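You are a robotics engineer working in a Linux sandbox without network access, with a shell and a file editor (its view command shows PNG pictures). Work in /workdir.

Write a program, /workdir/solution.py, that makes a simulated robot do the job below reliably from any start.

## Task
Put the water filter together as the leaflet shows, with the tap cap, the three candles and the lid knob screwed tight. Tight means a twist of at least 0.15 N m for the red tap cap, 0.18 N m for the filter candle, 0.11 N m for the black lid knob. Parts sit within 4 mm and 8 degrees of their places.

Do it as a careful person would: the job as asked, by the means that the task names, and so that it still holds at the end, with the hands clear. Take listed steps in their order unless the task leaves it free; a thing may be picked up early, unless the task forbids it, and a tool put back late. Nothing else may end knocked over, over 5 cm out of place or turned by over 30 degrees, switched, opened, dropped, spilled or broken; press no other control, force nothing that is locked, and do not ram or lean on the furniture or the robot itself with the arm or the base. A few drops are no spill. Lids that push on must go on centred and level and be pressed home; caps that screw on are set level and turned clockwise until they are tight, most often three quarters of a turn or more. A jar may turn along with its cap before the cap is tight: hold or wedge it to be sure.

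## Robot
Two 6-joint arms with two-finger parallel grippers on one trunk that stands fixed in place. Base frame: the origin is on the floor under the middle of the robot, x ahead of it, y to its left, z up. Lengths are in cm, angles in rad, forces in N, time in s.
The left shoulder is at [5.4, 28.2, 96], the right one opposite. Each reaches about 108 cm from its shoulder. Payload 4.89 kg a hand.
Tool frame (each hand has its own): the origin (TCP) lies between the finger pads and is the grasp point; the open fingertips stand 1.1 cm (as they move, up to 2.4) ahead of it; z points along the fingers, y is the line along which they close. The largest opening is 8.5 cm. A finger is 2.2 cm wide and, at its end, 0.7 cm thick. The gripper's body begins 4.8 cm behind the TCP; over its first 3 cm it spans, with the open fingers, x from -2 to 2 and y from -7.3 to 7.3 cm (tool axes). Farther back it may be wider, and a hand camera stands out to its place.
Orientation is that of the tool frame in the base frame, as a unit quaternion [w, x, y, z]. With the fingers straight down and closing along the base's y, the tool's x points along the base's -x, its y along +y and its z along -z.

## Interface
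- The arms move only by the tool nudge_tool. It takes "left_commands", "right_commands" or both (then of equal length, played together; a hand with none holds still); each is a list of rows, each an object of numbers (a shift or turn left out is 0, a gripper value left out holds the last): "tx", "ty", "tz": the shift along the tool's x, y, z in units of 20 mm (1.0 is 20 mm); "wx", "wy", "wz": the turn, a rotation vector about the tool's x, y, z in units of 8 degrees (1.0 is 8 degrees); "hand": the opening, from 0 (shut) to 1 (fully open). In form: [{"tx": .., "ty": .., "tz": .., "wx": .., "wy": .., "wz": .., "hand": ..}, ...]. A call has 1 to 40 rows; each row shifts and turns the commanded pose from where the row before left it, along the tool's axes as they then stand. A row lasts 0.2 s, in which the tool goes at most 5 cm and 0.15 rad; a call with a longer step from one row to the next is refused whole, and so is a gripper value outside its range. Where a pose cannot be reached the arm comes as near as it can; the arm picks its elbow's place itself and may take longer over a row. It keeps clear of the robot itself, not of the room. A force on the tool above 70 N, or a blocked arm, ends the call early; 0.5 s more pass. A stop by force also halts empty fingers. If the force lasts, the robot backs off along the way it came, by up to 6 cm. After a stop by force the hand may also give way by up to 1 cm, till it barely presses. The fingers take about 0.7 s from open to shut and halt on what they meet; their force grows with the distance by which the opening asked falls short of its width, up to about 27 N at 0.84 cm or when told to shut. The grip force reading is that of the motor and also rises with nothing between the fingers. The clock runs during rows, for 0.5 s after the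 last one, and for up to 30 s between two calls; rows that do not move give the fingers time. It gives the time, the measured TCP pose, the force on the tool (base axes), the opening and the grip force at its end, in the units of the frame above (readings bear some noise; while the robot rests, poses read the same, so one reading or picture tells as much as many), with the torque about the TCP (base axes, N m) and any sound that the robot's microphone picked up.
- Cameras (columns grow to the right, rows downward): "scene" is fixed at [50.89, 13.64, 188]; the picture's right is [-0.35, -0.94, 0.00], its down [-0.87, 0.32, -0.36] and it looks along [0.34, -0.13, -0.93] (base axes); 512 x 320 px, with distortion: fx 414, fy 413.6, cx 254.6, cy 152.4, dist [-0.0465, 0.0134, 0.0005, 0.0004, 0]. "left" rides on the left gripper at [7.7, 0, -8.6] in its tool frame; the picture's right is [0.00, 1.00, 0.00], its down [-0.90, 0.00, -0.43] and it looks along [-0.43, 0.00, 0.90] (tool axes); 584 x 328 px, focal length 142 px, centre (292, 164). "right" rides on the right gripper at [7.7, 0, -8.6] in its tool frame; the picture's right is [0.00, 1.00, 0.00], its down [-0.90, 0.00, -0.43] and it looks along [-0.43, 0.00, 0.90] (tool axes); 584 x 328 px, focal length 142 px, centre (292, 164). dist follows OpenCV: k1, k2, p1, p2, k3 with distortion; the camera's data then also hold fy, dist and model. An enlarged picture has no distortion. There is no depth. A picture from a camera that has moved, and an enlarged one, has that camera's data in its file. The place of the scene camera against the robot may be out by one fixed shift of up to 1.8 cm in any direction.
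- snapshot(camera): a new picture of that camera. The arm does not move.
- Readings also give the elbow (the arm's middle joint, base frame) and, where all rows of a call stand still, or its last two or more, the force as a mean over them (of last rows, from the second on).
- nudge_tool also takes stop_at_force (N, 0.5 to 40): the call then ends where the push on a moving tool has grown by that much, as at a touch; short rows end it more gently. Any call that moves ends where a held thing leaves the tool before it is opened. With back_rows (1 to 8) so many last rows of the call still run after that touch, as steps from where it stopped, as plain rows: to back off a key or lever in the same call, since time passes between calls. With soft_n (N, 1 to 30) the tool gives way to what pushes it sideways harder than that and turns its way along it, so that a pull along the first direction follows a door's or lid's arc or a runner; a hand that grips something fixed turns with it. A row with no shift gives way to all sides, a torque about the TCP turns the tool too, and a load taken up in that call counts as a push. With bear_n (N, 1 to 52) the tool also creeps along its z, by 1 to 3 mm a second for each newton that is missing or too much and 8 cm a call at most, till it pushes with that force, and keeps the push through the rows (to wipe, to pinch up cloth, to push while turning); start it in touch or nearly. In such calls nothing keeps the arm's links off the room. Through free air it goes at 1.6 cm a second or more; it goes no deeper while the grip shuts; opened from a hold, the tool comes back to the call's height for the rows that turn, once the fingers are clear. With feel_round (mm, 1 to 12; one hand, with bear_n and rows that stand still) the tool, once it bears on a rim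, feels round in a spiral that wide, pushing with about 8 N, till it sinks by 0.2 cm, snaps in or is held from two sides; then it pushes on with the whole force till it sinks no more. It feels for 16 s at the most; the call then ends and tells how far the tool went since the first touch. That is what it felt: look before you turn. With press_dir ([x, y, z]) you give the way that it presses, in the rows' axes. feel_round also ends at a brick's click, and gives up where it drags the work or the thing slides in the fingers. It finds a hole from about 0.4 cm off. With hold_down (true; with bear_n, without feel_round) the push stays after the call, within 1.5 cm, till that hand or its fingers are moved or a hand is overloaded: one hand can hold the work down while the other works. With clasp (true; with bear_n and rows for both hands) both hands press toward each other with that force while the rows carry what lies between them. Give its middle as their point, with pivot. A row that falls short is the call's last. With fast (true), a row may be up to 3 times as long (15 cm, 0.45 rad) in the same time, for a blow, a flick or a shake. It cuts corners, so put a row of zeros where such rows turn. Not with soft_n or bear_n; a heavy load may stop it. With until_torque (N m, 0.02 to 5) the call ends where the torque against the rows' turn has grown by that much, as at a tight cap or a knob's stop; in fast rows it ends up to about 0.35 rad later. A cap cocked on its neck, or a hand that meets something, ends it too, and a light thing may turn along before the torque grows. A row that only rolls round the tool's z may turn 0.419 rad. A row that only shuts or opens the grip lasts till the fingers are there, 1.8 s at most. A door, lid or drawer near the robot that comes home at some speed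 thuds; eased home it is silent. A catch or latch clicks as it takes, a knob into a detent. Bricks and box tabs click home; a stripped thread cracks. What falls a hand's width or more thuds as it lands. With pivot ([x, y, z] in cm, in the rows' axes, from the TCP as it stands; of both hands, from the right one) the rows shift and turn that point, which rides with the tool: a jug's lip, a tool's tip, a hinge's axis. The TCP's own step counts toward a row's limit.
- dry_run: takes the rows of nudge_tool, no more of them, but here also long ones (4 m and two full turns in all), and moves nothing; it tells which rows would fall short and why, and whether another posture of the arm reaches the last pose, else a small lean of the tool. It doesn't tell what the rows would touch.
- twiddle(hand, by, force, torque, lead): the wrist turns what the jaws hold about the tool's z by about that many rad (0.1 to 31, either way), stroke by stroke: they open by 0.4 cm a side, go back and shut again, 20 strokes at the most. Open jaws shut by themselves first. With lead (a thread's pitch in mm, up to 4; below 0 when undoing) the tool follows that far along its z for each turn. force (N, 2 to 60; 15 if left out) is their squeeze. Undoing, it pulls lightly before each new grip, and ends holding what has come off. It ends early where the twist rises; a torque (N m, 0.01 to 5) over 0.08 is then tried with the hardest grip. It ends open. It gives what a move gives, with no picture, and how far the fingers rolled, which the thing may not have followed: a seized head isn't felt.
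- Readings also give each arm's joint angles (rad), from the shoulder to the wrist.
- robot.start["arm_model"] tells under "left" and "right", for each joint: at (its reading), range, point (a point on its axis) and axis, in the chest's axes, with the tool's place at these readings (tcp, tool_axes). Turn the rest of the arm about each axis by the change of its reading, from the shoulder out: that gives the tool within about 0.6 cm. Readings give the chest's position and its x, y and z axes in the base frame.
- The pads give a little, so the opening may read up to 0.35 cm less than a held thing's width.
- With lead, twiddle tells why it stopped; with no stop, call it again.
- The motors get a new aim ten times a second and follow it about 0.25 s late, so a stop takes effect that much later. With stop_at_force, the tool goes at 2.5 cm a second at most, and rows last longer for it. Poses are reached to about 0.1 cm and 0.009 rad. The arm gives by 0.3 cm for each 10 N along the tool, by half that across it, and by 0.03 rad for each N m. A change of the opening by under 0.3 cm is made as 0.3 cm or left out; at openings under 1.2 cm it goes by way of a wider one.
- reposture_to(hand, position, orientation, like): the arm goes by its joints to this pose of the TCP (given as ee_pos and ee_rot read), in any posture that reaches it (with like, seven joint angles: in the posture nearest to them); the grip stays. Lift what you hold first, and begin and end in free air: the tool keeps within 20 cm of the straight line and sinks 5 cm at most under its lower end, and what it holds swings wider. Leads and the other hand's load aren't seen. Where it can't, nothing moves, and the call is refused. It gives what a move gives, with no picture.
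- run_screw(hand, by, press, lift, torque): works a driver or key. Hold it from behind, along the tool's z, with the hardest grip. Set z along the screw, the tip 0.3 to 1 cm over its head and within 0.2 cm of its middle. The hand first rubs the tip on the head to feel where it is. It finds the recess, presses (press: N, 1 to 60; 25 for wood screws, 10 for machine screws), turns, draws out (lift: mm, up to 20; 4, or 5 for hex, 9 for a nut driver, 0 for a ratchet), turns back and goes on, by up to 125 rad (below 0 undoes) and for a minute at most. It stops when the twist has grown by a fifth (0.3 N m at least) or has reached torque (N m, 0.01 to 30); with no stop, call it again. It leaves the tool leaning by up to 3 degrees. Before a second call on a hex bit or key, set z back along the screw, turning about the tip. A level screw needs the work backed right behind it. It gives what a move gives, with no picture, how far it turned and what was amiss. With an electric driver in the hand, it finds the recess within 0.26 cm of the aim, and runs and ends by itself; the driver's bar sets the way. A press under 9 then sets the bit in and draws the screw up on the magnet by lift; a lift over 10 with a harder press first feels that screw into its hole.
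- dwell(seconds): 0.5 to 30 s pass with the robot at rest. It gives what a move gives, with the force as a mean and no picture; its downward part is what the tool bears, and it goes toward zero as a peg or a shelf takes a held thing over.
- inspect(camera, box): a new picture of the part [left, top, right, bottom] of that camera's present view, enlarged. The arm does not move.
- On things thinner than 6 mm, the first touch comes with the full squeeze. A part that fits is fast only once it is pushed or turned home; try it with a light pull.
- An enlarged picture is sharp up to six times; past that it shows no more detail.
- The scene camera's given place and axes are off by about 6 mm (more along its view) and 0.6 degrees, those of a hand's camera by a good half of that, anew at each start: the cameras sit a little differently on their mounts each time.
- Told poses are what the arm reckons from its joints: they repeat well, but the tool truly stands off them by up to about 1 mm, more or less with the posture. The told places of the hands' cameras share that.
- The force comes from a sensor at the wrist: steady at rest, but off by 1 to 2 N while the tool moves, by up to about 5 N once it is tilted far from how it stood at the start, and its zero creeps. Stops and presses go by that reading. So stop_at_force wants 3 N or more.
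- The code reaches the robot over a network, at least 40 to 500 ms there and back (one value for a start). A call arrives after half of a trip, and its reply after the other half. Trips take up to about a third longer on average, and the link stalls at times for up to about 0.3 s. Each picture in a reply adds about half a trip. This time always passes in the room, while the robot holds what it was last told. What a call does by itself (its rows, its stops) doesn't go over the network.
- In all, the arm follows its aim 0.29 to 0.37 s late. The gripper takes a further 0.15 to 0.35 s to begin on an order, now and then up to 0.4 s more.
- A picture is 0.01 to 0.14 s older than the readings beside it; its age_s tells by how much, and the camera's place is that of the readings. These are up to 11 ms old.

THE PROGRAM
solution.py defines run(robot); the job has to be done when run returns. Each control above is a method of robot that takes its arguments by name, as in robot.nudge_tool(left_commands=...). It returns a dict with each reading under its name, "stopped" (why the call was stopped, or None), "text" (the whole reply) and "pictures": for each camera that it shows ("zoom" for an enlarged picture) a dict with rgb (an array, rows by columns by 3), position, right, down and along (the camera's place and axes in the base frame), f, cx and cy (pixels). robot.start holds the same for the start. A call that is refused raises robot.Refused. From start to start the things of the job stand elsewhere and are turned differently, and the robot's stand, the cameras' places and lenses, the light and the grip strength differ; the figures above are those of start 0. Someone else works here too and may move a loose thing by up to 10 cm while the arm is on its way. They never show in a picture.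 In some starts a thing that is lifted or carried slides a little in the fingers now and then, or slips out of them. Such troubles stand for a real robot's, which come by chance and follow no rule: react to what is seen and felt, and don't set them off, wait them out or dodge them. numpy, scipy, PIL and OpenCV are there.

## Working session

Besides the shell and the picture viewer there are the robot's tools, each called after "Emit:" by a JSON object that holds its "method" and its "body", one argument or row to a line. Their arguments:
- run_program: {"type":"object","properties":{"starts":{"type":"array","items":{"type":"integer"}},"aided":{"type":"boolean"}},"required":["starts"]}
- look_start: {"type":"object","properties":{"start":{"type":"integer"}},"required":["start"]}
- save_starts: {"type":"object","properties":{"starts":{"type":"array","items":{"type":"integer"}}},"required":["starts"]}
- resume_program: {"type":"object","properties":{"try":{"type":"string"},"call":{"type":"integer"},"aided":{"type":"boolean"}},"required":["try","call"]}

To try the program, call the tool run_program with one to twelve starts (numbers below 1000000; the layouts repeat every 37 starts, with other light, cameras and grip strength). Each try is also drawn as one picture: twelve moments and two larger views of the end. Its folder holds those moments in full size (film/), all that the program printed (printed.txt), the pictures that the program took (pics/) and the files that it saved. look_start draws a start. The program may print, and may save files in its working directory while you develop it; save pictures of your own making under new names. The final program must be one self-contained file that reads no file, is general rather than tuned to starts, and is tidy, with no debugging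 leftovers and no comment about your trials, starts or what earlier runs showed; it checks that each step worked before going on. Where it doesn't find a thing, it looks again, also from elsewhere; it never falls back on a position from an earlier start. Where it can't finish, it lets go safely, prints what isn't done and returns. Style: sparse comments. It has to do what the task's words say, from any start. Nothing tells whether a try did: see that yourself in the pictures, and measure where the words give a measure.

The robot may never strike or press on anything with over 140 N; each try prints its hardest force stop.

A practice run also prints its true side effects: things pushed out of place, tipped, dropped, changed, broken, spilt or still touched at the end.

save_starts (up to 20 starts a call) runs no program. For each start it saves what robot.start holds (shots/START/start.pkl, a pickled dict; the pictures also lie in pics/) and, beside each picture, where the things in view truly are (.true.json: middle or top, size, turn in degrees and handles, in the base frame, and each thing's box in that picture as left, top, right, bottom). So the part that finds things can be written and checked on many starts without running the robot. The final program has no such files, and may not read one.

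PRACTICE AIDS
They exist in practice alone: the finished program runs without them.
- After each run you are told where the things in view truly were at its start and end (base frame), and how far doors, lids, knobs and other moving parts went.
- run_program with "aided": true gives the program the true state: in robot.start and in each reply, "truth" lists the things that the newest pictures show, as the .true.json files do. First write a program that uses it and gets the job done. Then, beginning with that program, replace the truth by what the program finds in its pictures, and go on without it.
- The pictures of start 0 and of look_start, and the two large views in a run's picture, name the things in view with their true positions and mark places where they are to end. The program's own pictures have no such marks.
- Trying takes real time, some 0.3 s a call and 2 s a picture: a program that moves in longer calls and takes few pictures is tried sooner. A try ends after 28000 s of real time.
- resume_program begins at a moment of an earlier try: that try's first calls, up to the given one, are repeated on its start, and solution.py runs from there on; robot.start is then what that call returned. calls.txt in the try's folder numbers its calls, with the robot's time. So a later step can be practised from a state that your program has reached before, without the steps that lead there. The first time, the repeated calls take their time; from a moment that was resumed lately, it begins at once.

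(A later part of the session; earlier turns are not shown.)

```bash
cd /workdir && ls && cat build.sh && cat src/a_head.py src/b_shapes.py
```

```text
__pycache__
build.sh
dev
last.sh
pics
runs
shots
solution.py
src
start0
tmp
#!/bin/bash
cd /workdir
if [ -z "$1" ]; then cat src/*.py > solution.py; else cat src/*.py dev/hooks.py "$@" > solution.py; fi
python3 -m py_compile solution.py
"""Assembles the water filter: pin, tap cap, cartridge, plate, washers, candles, ring, upper tank, sieve, lid, knob.

Every part is a solid of revolution. Its outline is fitted to pictures of the hand cameras, on the table, in the
fingers and in its place. Lengths are in cm, angles in rad.
"""
from functools import cached_property

import cv2
import numpy as np
from scipy.ndimage import distance_transform_edt, maximum_filter
from scipy.spatial.transform import Rotation

UP = np.array([0., 0., 1.])
DEG = np.pi / 180
TABLE = 74.


class Trouble(Exception):
    """A step has not worked."""


def turn(vector):
    return Rotation.from_rotvec(vector).as_matrix()


def turn_of(matrix):
    return Rotation.from_matrix(matrix).as_rotvec()


def heading(angle):
    return np.array([np.cos(angle), np.sin(angle), 0.])


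def bearing(vector):
    return np.arctan2(vector[1], vector[0])


def wrap(angle, period=2 * np.pi):
    return (angle + period / 2) % period - period / 2


def span(vector):
    return np.hypot(vector[..., 0], vector[..., 1])


def swing(a, b):
    """The shortest rotation that takes direction a to direction b."""
    axis = np.cross(a, b)
    size = np.linalg.norm(axis)
    return turn(axis / max(size, 1e-9) * np.arctan2(size, a @ b))


# ---------------------------------------------------------------- the parts

class Shape:
    """A profile of (radius, height, edge, colour) points, running from the bottom round the outside to the top.

    edge weighs how clearly that circle shows; colour is that of the face which ends there.
    """
    CELL = .05

    def __init__(self, *points, glass=False):
        self.profile = np.array([p[:2] for p in points], float)
        self.edges = [p[2] for p in points]
        self.colours = [p[3] if len(p) > 3 else None for p in points]
        self.glass = glass
        self.radius, self.height = self.profile.max(0)

    @cached_property
    def distances(self):
        """Distance to the solid and all that lies under it, by height (from -4) and radius."""
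        solid = np.zeros((int((self.height + 8) / self.CELL), int((self.radius + 4) / self.CELL)), np.uint8)
        cv2.fillPoly(solid, [np.round((self.profile + [0, 4]) / self.CELL).astype(np.int32)], 1)
        solid = np.maximum.accumulate(solid[::-1], 0)[::-1]
        return (distance_transform_edt(1 - solid) - distance_transform_edt(solid)) * self.CELL

    def hides(self, points, eye):
        """Which points the solid hides from the eye, both in its own frame."""
        rays = eye - points
        length = np.linalg.norm(rays, axis=1)[:, None]
        (r0, z0), (r1, z1) = self.profile[:-1].T, self.profile[1:].T
        flat = z0 == z1
        slope = (r1 - r0) / np.where(flat, 1, z1 - z0)
        (x, y, z), (dx, dy, dz) = points.T[..., None], (rays / length).T[..., None]
        t = (z0 - z) / np.where(np.abs(dz) < 1e-9, 1e-9, dz)
        r = np.hypot(x + t * dx, y + t * dy)
        hit = flat & (t > .06) & (t < length) & ((r - r0) * (r - r1) < 0)
        r = r0 + slope * (z - z0)
        a, b, c = dx * dx + dy * dy - (slope * dz) ** 2, x * dx + y * dy - r * slope * dz, x * x + y * y - r * r
        root = np.sqrt(np.maximum(b * b - a * c, 0))
        for sign in (-1, 1):
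            t = (sign * root - b) / np.where(np.abs(a) < 1e-9, 1e-9, a)
            hit |= ~flat & (root > 0) & (t > .06) & (t < length) & ((z + t * dz - z0) * (z + t * dz - z1) < 0)
        return hit.any(1)


SHAPES = {
    'tank': Shape((0, 0, 0), (7.98, 0, .5), (7.98, 2.5, .5, 'black'), (7.48, 3, .5), (7.48, 12.5, 1), (7.25, 12.5, .5),
                  (7.25, 3.4, .3), (2.7, 3.4, .3), (2.7, 4.5, .5), (2.35, 4.5, .3), (2.35, 3.4, .3), (0, 3.4, 0, 'grey')),
    'tap': Shape((0, 0, 0), (1.1, 0, .7), (1.1, 2.8, .7, 'white'), (1, 2.9, .3), (.77, 2.9, .3, 'white'), (.66, 2.78, 1),
                 (.66, .3, 0), (0, .3, 0)),
    'pin': Shape((0, 0, 0), (.48, 0, 0), (.6, .12, .7), (.6, 3.28, 1, 'orange'), (.48, 3.4, .4), (0, 3.4, 0, 'orange')),
    'cap': Shape((0, 0, 0), (1.55, 0, .7), (1.55, 2.9, 1, 'red'), (1.4, 3.05, .4), (0, 3.05, 0, 'red')),
    'cartridge': Shape((0, 0, 0), (2.1, 0, 0), (2.25, .15, .7), (2.25, 1.57, .7, 'white'), (2.25, 5.17, .7),
                       (2.25, 6.6, 1, 'white'), (2.1, 6.75, .4), (0, 6.75, 0, 'white')),
    'plate': Shape((0, 0, 0), (6.9, 0, 0), (7.1, .8, 0), (7.9, .8, .7), (7.9, 1.3, 1), (7.08, 1.3, .5, 'white'),
                   (7.08, 2.9, .5), (6.88, 3.1, .3), (6.6, 3.1, 1, 'white'), (6.6, 1.3, .5), (0, 1.3, 0, 'white')),
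    'stud': Shape((0, 0, 0), (.58, 0, .3), (.58, 1.85, .3, 'white'), (.45, 2, .3), (.3, 2, 1), (0, 2, 0, 'black')),
    'washer': Shape((.68, 0, .5), (1.6, 0, .7), (1.6, .5, 1, 'black'), (.68, .5, 1, 'black'), (.68, 0, 0)),
    'candle': Shape((0, 0, 0), (1.8, 0, .7), (1.8, 1.8, 1, 'blue'), (1.8, 6.2, 0, 'white'), (1.5, 6.9, 1),
                    (0, 7.2, 0, 'white')),
    'ring': Shape((7.16, 0, .5), (7.9, 0, .7), (7.9, .88, 1), (7.2, .88, 1, 'yellow'), (7.16, 0, 0)),
    'upper tank': Shape((7.2, 0, .5), (7.5, 0, 1), (7.5, 10, 1, 'teal'), (7.2, 10, .5), (7.2, 0, 0), glass=True),
    'sieve': Shape((0, 0, 0), (6.9, 0, .3), (6.9, 1.4, 0), (7.8, 1.4, .5), (7.8, 1.78, 1), (6.63, 1.78, 1, 'blue'),
                   (6.63, .33, 1), (.79, .33, 1), (.79, 1.78, .5, 'blue'), (0, 1.78, 0, 'blue')),
    'lid': Shape((0, 0, 0), (6.5, 0, 0), (6.5, .7, 0), (7.8, .7, .5), (7.8, .94, 1), (1.3, 1.6, .5, 'grey'),
                 (1.3, 2.8, .5), (.36, 2.8, .3), (.36, 4.2, .3), (0, 4.2, 0)),
    'knob': Shape((0, 0, 0), (1.6, 0, 1), (1.6, 2.2, .5, 'black'), (1.31, 2.5, .3), (0, 2.5, 0, 'black')),
}


class Body:
    """A part: the middle of its foot, and its axes."""

    def __init__(self, kind, pos, rot=None):
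        self.kind, self.shape = kind, SHAPES[kind]
        self.pos = np.array(pos, float)
        self.rot = np.eye(3) if rot is None else np.array(rot)

    def copy(self):
        return Body(self.kind, self.pos, self.rot)

    @property
    def middle(self):
        return self.pos + self.rot[:, 2] * self.shape.height / 2

    @property
    def top(self):
        return self.pos[2] + self.shape.height

    @property
    def lean(self):
        return np.arccos(np.clip(self.rot[2, 2], -1, 1))

    def local(self, points):
        return (points - self.pos) @ self.rot

    def world(self, points):
        return points @ self.rot.T + self.pos

    def distance(self, points):
        table, cell = self.shape.distances, self.shape.CELL
        p = self.local(points)
        rows = np.clip(np.round((p[..., 2] + 4) / cell).astype(int), 0, table.shape[0] - 1)
        return table[rows, np.minimum(np.round(span(p) / cell).astype(int), table.shape[1] - 1)]


def finger_tip(opening):
    """How far the fingertips stand ahead of the TCP."""
    return np.sqrt(5.67 ** 2 - (opening / 2 - .55) ** 2) - 3.25


def hand_boxes(opening):
    """The gripper as boxes (low corner, high corner) in the tool frame."""
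    y, z = opening / 2, finger_tip(opening)
    finger = [((-1.1, y, z - 3.8), (1.1, y + .7, z)), ((-.8, y + .7, z - 4.2), (.8, y + 1.25, z - .55)),
              ((-1.5, y, z - 5.6), (1.5, y + 3.1, z - 3.9)), ((-1.5, 2, -9.8), (1.5, min(7.3, y + 5.2), z - 5.6))]
    mirrored = [((a[0], -b[1], a[2]), (b[0], -a[1], b[2])) for a, b in finger]
    body = [((-2, -4.2, -9), (2, 4.2, -4.8)), ((-5.4, -3.8, -15), (3.8, 3.8, -9)),
            ((-5, -5, -30), (5, 5, -15)), ((6.4, -2.2, -12), (10, 2.2, -8))]
    return np.array(finger + mirrored + body)
```

```bash
cd /workdir && cat src/c_vision.py
```

```text
# ---------------------------------------------------------------- seeing

class View:
    """A picture, with the camera's corrected pose and the pose of the hand that carries it."""

    def __init__(self, picture, tool, opening, mount, table_colour=None):
        self.rgb = picture['rgb']
        self.size = np.array(self.rgb.shape[1::-1])
        self.f = picture['f']
        self.centre = np.array([picture['cx'], picture['cy']]) - .5
        self.tool, self.opening = tool, opening
        self.image = cv2.GaussianBlur(np.sqrt(self.rgb.astype(np.float32) + 6), (0, 0), 1)
        self.table_colour = table_colour
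        self.masks = {}
        self.set_mount(mount)

    def set_mount(self, mount):
        self.eye, self.axes = self.tool[0] + self.tool[1] @ mount[0], self.tool[1] @ mount[1]

    def project(self, points):
        p = (points - self.eye) @ self.axes
        return self.centre + self.f * p[..., :2] / np.maximum(p[..., 2:], .01)

    def scale(self, point):
        """Pixels a cm at a point."""
        return self.f / max((point - self.eye) @ self.axes[:, 2], 1)

    @staticmethod
    def sample(image, pixels):
        pixels = pixels.astype(np.float32)
        return cv2.remap(image, pixels[..., 0], pixels[..., 1], cv2.INTER_LINEAR)

    @cached_property
    def grain(self):
        """Edge direction (as a doubled angle), with a length near 1 on a clear edge."""
        gx, gy = (cv2.Sobel(self.image, cv2.CV_32F, *d, scale=1 / 8) for d in ((1, 0), (0, 1)))
        xx, yy, xy = (cv2.GaussianBlur((a * b).sum(2), (0, 0), .7) for a, b in ((gx, gx), (gy, gy), (gx, gy)))
        floor = 2 * np.median(xx + yy) + .08 ** 2
        return np.dstack([xx - yy, 2 * xy]) / (xx + yy + min(floor, .2 ** 2))[..., None]

    @cached_property
    def tones(self):
        """Redness, blueness and brightness as logarithms, all zero on the table."""
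        r, g, b = 2 * np.log(self.image).transpose(2, 0, 1)
        tones = np.dstack([r - g, b - g, np.maximum(r, np.maximum(g, b))])
        return tones - (0 if self.table_colour is None else self.table_colour).astype(np.float32)

    def mask(self, colour):
        if colour not in self.masks:
            self.masks[colour] = COLOURS[colour](*self.tones.transpose(2, 0, 1)).astype(np.float32)
        return self.masks[colour]

    def sees(self, points, others=()):
        """Which points lie in the picture and are hidden neither by the hand nor by the other bodies."""
        pixels = self.project(points)
        seen = ((pixels > 3) & (pixels < self.size - 4)).all(1)
        eye = (self.eye - self.tool[0]) @ self.tool[1]
        rays = (points - self.eye) @ self.tool[1] + 1e-9
        boxes = hand_boxes(self.opening)[:9, :, None] + np.array([-.08, .08])[:, None, None]
        t = (boxes - eye) / rays
        enter, leave = t.min(1).max(2), t.max(1).min(2)
        seen &= ~((enter < leave) & (leave > 0) & (enter < 1)).any(0)
        for other in others:
            if not other.shape.glass and seen.any():
                seen[seen] = ~other.shape.hides(other.local(points[seen]), other.local(self.eye))
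        return seen


def above(value, level, width):
    return np.clip((value - level) / width + .5, 0, 1)


def within(value, low, high, width):
    return above(value, low, width) * above(-value, -high, width)


COLOURS = {
    'red': lambda r, b, v: above(r, .42, .15) * above(b, -.08, .1),
    'orange': lambda r, b, v: above(r, .36, .12) * above(-b, .1, .1),
    'yellow': lambda r, b, v: within(r, .12, .36, .08) * above(-b, .42, .15),
    'blue': lambda r, b, v: above(b, .4, .15) * above(-r, .03, .1),
    'white': lambda r, b, v: within(b, .07, .4, .06) * within(r, -.03, .2, .06) * above(v, -.5, .3),
    'grey': lambda r, b, v: within(b, .1, .48, .08) * within(r, -.08, .2, .06),
    'black': lambda r, b, v: above(b, .05, .1) * above(-v, .45, .2) * within(r, -.15, .28, .1),
    'teal': lambda r, b, v: within(r, -.25, -.03, .04) * within(b, .03, .4, .06),
}


class Outline:
    """The edges and the coloured faces of a body that a view should show."""

    def __init__(self, view, body, others=(), pitch=6):
        shape, eye = body.shape, body.local(view.eye)
        step = pitch / view.scale(body.middle)
        points, tangents, weights, faces, colours = [], [], [], [], []

        def circle(radius, height, most):
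            angles = np.linspace(0, 2 * np.pi, int(np.clip(2 * np.pi * radius / step, 12, most)), endpoint=False)
            return np.c_[radius * np.cos(angles), radius * np.sin(angles), 0 * angles + height]

        for i, (r, z) in enumerate(shape.profile):
            r0, z0 = shape.profile[max(i - 1, 0)]
            if shape.edges[i]:
                points.append(circle(r, z, 90))
                tangents.append(np.cross(UP, points[-1]) / r)
                weights.append(np.full(len(points[-1]), shape.edges[i] * min(r * 2 * np.pi / step / len(points[-1]), 1.5)))
            if r == r0 and z - z0 > .45 and span(eye) > 1.1 * r:
                count = int(np.clip((z - z0) * span(eye) / np.linalg.norm(eye) / step, 1, 25))
                heights = z0 + (z - z0) * (np.arange(count) + .5) / count
                for sign in (-1, 1):
                    side = heading(bearing(eye) + sign * np.arccos(r / span(eye))) * (r + .004)
                    points.append(side + heights[:, None] * UP)
                    tangents.append(np.tile(UP, (count, 1)))
                    weights.append(np.ones(count))
            if shape.colours[i]:
                for mix in (.35, .65):
                    faces.append(circle(r0 + mix * (r - r0) + .01, z0 + mix * (z - z0) + .01, 16))
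                    colours += [shape.colours[i]] * len(faces[-1])
        count = sum(map(len, points))
        both = np.vstack(points + faces)
        open_ = np.ones(len(both), bool) if shape.glass else ~shape.hides(both, eye)
        both = body.world(both)
        seen = open_ & view.sees(both, others)
        weights = np.concatenate(weights)
        self.view = view
        self.share = weights[seen[:count]].sum() / max(weights[open_[:count]].sum(), 1e-9)
        self.points, self.weights = both[:count][seen[:count]], weights[seen[:count]]
        self.faces, self.colours = both[count:][seen[count:]], np.array(colours)[seen[count:]]
        self.pixels = view.project(self.points)
        along = view.project(self.points + .01 * np.vstack(tangents)[seen[:count]] @ body.rot.T) - self.pixels
        self.normals = along[:, ::-1] * [1, -1] / (np.linalg.norm(along, axis=1)[:, None] + 1e-12)

    def score(self, shifts=np.zeros((1, 3))):
        """For each shift of the body, how well edges and colours agree with the picture (0 to 1 each)."""
        view = self.view
        if len(self.points) < 8:
            return np.zeros(len(shifts)), np.zeros(len(shifts))
        nx, ny = self.normals.T
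        grain = view.sample(view.grain, view.project(self.points + shifts[:, None]))
        edge = (grain * np.c_[nx * nx - ny * ny, 2 * nx * ny]).sum(2) @ self.weights / self.weights.sum()
        shares = [view.sample(view.mask(c), view.project(self.faces[self.colours == c] + shifts[:, None])).mean(1)
                  for c in set(self.colours) if (self.colours == c).sum() > 2]
        return np.maximum(edge, 0), np.mean(shares, 0) if shares else np.full(len(shifts), .5)

    def match(self, reach):
        """For each point: how far off the nearest edge lies, how sure that is, and its pixels a cm of shift."""
        view, normals = self.view, self.normals
        steps = np.arange(-reach - 1, reach + 1.01, .5)
        line = self.pixels[:, None] + steps[:, None] * normals[:, None]
        tones = sum(view.sample(view.image, line + k * (normals[:, ::-1] * [1, -1])[:, None]) for k in (-1.5, 0, 1.5)) / 3
        slope = np.linalg.norm(tones[:, 2:] - tones[:, :-2], axis=2)
        before, here, after, steps = slope[:, :-2], slope[:, 1:-1], slope[:, 2:], steps[2:-2]
        merit = ((here >= before) & (here >= after)) * here / (here + .4) * np.exp(-.5 * (steps / (.6 * reach)) ** 2)
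        best = np.arange(len(merit)), merit.argmax(1)
        a, b, c = before[best], here[best], after[best]
        offsets = steps[best[1]] + np.clip(.25 * (a - c) / np.minimum(a - 2 * b + c, -1e-6), -.5, .5)
        sure = (merit[best] > 0) * b * b / (b * b + .3 ** 2) * self.weights
        p = (self.points - view.eye) @ view.axes
        rates = np.c_[normals, -(normals * p[:, :2]).sum(1) / p[:, 2]] * view.f / p[:, 2:] @ view.axes.T
        return offsets, sure, rates


def robust_step(jacobian, offsets, sure, prior, stiffness, width):
    """A least-squares step that gives little weight to stray edges and is drawn to the prior."""
    step = np.zeros(jacobian.shape[1])
    for _ in range(4):
        weights = sure / (1 + ((offsets - jacobian @ step) / width) ** 2) / 8
        weighted = jacobian.T * weights
        step = np.linalg.solve(weighted @ jacobian + np.diag(stiffness), weighted @ offsets + stiffness * prior)
    return step


FLAT = (3, 3, 1e-3, 1e-4, 1e-4, 1e-4)


def fit(views, body, others=(), slack=FLAT, axes=np.eye(3), reach=.3):
    """Moves the body onto its edges. slack: how far it may shift and turn, along and about the given axes."""
    moved, stiffness = np.zeros(6), 1 / np.array(slack, float) ** 2
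    for share in (1, .7, .45, .3, .15, 0):
        rows = []
        for view in views:
            outline = Outline(view, body, others)
            if len(outline.points) >= 8:
                pixels = max(3, share * reach * view.scale(body.middle))
                offsets, sure, rates = outline.match(pixels)
                rows.append((np.c_[rates @ axes, np.cross(outline.points - body.middle, rates) @ axes], offsets, sure,
                             np.full(len(sure), pixels / 3)))
        if not rows:
            break
        jacobian, offsets, sure, width = (np.concatenate(part) for part in zip(*rows))
        step = robust_step(jacobian, offsets, sure, -moved, stiffness, width)
        moved += step
        middle = body.middle + axes @ step[:3]
        body.rot = turn(axes @ step[3:]) @ body.rot
        body.pos += middle - body.middle
    return body


def merit(edge, colour):
    return edge * (.25 + .75 * colour)


def quality(view, body, others=()):
    """How well the picture bears the body out, and how much of it is in sight."""
    outline = Outline(view, body, others)
    return float(merit(*outline.score())[0]), outline.share


def slide(view, body, radius, others=(), plane=np.eye(3)[:2]):
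    """Shifts the body to where it agrees best with the picture, within a radius."""
    step = max(2 / view.scale(body.middle), radius / 20)
    grid = np.arange(-np.ceil(radius / step), np.ceil(radius / step) + .1) * step
    shifts = np.stack(np.meshgrid(grid, grid), -1).reshape(-1, 2) @ plane
    body.pos += shifts[merit(*Outline(view, body, others, 8).score(shifts)).argmax()]
    return body


def search(view, kind, height, area, count=4):
    """The best upright bodies of a kind in an area (x0, x1, y0, y1), as (quality, body), best first."""
    step, side = .3, 24
    xs, ys = (np.arange(low, high + side * step, step) for low, high in (area[:2], area[2:]))
    grid = (np.arange(side) - side // 2) * step
    shifts = np.stack(np.meshgrid(grid, grid, [0], indexing='ij'), -1).reshape(-1, 3)
    scores = np.zeros((len(xs), len(ys)))
    for i in range(0, len(xs) - side, side):
        for j in range(0, len(ys) - side, side):
            outline = Outline(view, Body(kind, (xs[i + side // 2], ys[j + side // 2], height)), pitch=8)
            if outline.share > .25:
                scores[i:i + side, j:j + side] = merit(*outline.score(shifts)).reshape(side, side)
    peaks = np.argwhere((scores == maximum_filter(scores, 9)) & (scores > .05))
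    found = []
    for i, j in sorted(peaks, key=lambda p: -scores[tuple(p)])[:count]:
        body = fit([view], slide(view, Body(kind, (xs[i], ys[j], height)), .6))
        value, share = quality(view, body)
        found.append((value * min(1, share / .6), body))
    return sorted(found, key=lambda f: -f[0])


def calibrate(views, body, mount):
    """The camera's mount, and the body's place, that make all views of the body agree."""
    moved, stiffness = np.zeros(9), 1 / np.array([.4] * 3 + [.008] * 3 + [3, 3, .3]) ** 2
    for reach in (.8, .6, .45, .3, .2, .12, .08, 0, 0):
        rows = []
        for view in views:
            view.set_mount(mount)
            outline = Outline(view, body)
            if len(outline.points) >= 8:
                pixels = max(3, reach * view.scale(body.middle))
                offsets, sure, rates = outline.match(pixels)
                axes = view.tool[1]
                rows.append((np.c_[-rates @ axes, -np.cross(outline.points - view.eye, rates) @ axes, rates], offsets, sure,
                             np.full(len(sure), pixels / 3)))
        jacobian, offsets, sure, width = (np.concatenate(part) for part in zip(*rows))
        step = robust_step(jacobian, offsets, sure, -moved, stiffness, width)
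        moved += step
        mount = mount[0] + step[:3], turn(step[3:6]) @ mount[1]
        body.pos += step[6:]
    for view in views:
        view.set_mount(mount)
    return mount
```

```bash
cd /workdir && cat src/d_arm.py
```

```text
# ---------------------------------------------------------------- moving

CAMERA = np.array([7.7, 0, -8.63]), turn([0, -.4445, 0]) @ turn([0, 0, np.pi / 2])
FULL_OPENING = 8.5


def tool_axes(yaw, tilt):
    """Fingers down, leaning by tilt toward the direction yaw; they close across that direction."""
    return turn(yaw * UP) @ turn([0, -tilt, 0]) @ np.diag([-1., 1, -1])


def yaw_of(rot):
    return np.arctan2(-rot[0, 1], rot[1, 1])


def blend(a, b, shares):
    """Poses between two others; the hand never turns by way of facing backward."""
    yaws = yaw_of(a[1]), yaw_of(b[1])
    rests = turn(-yaws[0] * UP) @ a[1], turn(-yaws[1] * UP) @ b[1]
    lean = turn_of(rests[1] @ rests[0].T)
    return [(a[0] + s * (b[0] - a[0]), turn((yaws[0] + s * (yaws[1] - yaws[0])) * UP) @ turn(s * lean) @ rests[0])
            for s in shares]


def raised(pose, height):
    return pose[0] + height * UP, pose[1]


def hand_points(opening):
    """Points over the gripper's surface, closer together on the fingers."""
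    points = []
    for i, (low, high) in enumerate(hand_boxes(opening)):
        pitch = .6 if i in (0, 1, 4, 5) else 1.6 if i != 10 else 4
        grid = np.stack(np.meshgrid(*(np.linspace(a, b, int((b - a) / pitch) + 2) for a, b in zip(low, high))), -1)
        grid = grid.reshape(-1, 3)
        points.append(grid[((grid == low) | (grid == high)).any(1)])
    return np.vstack(points)


class Arm:
    def __init__(self, robot, side):
        self.robot, self.side = robot, side
        self.reply = robot.start
        self.aim = self.reading()
        self.aim_known = True
        self.offset = np.zeros(3)
        self.asked = FULL_OPENING
        self.mount = CAMERA
        self.table_colour = None
        self.table = TABLE
        self.load = None
        picture = robot.start['pictures'][side]
        self.lens = picture['f'], np.array([picture['cx'], picture['cy']]), np.array(picture['rgb'].shape[1::-1])
        model = robot.start['arm_model'][side]
        points, across, tcp = np.array(model['point']), np.array(model['axis'][1]), np.array(model['tcp'])
        self.shoulder = points[0] + robot.start['chest position']
        self.inset = (tcp - points[0]) @ across
        self.wrist = (tcp - points[5]) @ model['tool_axes'][2], np.linalg.norm(np.cross(tcp - points[5], model['tool_axes'][2]))
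        self.length = sum(np.linalg.norm(np.cross(points[b] - points[a], across)) for a, b in ((1, 3), (3, 4)))

    def told(self, name):
        return np.array(self.reply[f'{self.side}_{name}'], float)

    def reading(self):
        return self.told('ee_pos'), Rotation.from_quat(np.roll(self.told('ee_rot'), -1)).as_matrix()

    @property
    def pose(self):
        pos, rot = self.reading()
        return pos + self.offset, rot

    @property
    def opening(self):
        return float(self.told('opening'))

    def facing(self, point):
        """The direction in which the arm stretches to reach a point."""
        way = point - self.shoulder
        return bearing(way) - np.arcsin(self.inset / span(way))

    def spare_reach(self, pose):
        """How much farther the elbow could stretch at this pose."""
        pos, rot = pose
        wrist = pos - self.wrist[0] * rot[:, 2]
        across = heading(self.facing(wrist) + np.pi / 2)
        link = np.cross(rot[:, 2], across)
        joint = wrist - self.wrist[1] * link / np.linalg.norm(link) - self.inset * across
        return self.length - np.linalg.norm(joint - self.shoulder)

    def send(self, rows, **options):
        self.reply = self.robot.nudge_tool(**{f'{self.side}_commands': rows}, **options)
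        return self.reply['stopped']

    def follow(self, poses, opening=None, **options):
        """Runs through the poses, one a row. Returns why it stopped early, if it did."""
        if opening is not None:
            self.asked = opening
        for first in range(0, len(poses), 40):
            rows, (pos, rot) = [], self.aim
            for target, axes in poses[first:first + 40]:
                target = target - self.offset
                step = np.r_[rot.T @ (target - pos) / 2, turn_of(rot.T @ axes) / (8 * DEG), self.asked / FULL_OPENING]
                rows.append(dict(zip(('tx', 'ty', 'tz', 'wx', 'wy', 'wz', 'hand'), map(float, step))))
                pos, rot = target, axes
            stopped = self.send(rows, **options)
            if stopped or 'bear_n' in options or 'soft_n' in options:
                self.aim, self.aim_known = self.reading(), False
                if stopped:
                    return stopped
            else:
                trust = .25 if self.aim_known else 1
                self.aim, self.aim_known = blend((pos, rot), self.reading(), [trust])[0], True
        return None

    def move(self, *poses, opening=None, step=3., **options):
        """Goes through the poses, easing in and out; step is the most cm a row."""
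        path = [(self.aim[0] + self.offset, self.aim[1]), *poses]
        rows = [max(np.linalg.norm(b[0] - a[0]) / step, 1e-6,
                    (abs(yaw_of(b[1]) - yaw_of(a[1])) + abs(b[1][2, 0] - a[1][2, 0]) * 1.5 + abs(b[1][2, 1] - a[1][2, 1])) / .13)
                for a, b in zip(path, path[1:])]
        ends = np.r_[0, np.cumsum(rows)]
        count = int(np.ceil(ends[-1])) + (0 if 'stop_at_force' in options else 3)
        pace = np.ones(count) if 'stop_at_force' in options else np.minimum(np.minimum(
            np.arange(1, count + 1) / 2, np.arange(count, 0, -1) / 4), 1)
        marks = np.cumsum(pace) / pace.sum() * ends[-1]
        legs = np.clip(np.searchsorted(ends, marks - 1e-9) - 1, 0, len(rows) - 1)
        return self.follow([blend(path[i], path[i + 1], [(m - ends[i]) / rows[i]])[0] for i, m in zip(legs, marks)],
                           opening, **options)

    def grip(self, opening):
        self.asked = opening
        self.send([{'hand': opening / FULL_OPENING}])
        return self.opening

    def rest(self, seconds=1):
        """The mean force on the tool while it stands still."""
        self.reply = self.robot.dwell(seconds=seconds)
        return self.told('mean force')

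    def picture(self, box):
        shot = self.robot.inspect(camera=self.side, box=[int(b) for b in box])['pictures']['zoom']
        rot = Rotation.from_matrix(np.c_[shot['right'], shot['down'], shot['along']] @ CAMERA[1].T).as_matrix()
        tool = np.array(shot['position']) - rot @ CAMERA[0], rot
        self.offset = np.clip(tool[0] - self.reading()[0], -.25, .25)
        return View(shot, tool, self.opening, self.mount, self.table_colour)

    def look(self, *bodies, margin=1.):
        """An enlarged picture that holds these bodies."""
        f, centre, size = self.lens
        pos, rot = self.pose
        points = np.vstack([b.world(heading(a) * (b.shape.radius + margin) + z * UP)[None] for b in bodies
                            for a in np.arange(12) * np.pi / 6 for z in (-margin / 2, b.shape.height + margin / 2)])
        points = ((points - pos) @ rot - self.mount[0]) @ self.mount[1]
        pixels = np.clip(centre + f * points[:, :2] / np.maximum(points[:, 2:], .5), 0, size)
        low, high = pixels.min(0), pixels.max(0)
        half = size / 2 * np.clip(((high - low) / size).max(), 1 / 6, 1)
        middle = np.clip((low + high) / 2, half, size - half)
        return self.picture(np.r_[middle - half, middle + half])

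    def hold(self, body, pose=None):
        pos, rot = pose or self.pose
        self.load = Body(body.kind, (body.pos - pos) @ rot, rot.T @ body.rot)

    def held(self, pose=None):
        """The held part as it stands with the hand at a pose."""
        pos, rot = pose or self.pose
        return Body(self.load.kind, pos + rot @ self.load.pos, rot @ self.load.rot)

    def pose_for(self, place, near):
        """The pose, much like near, in which the held part stands upright with its foot at place."""
        rot = swing(near @ self.load.rot[:, 2], UP) @ near
        return place - rot @ self.load.pos, rot
```

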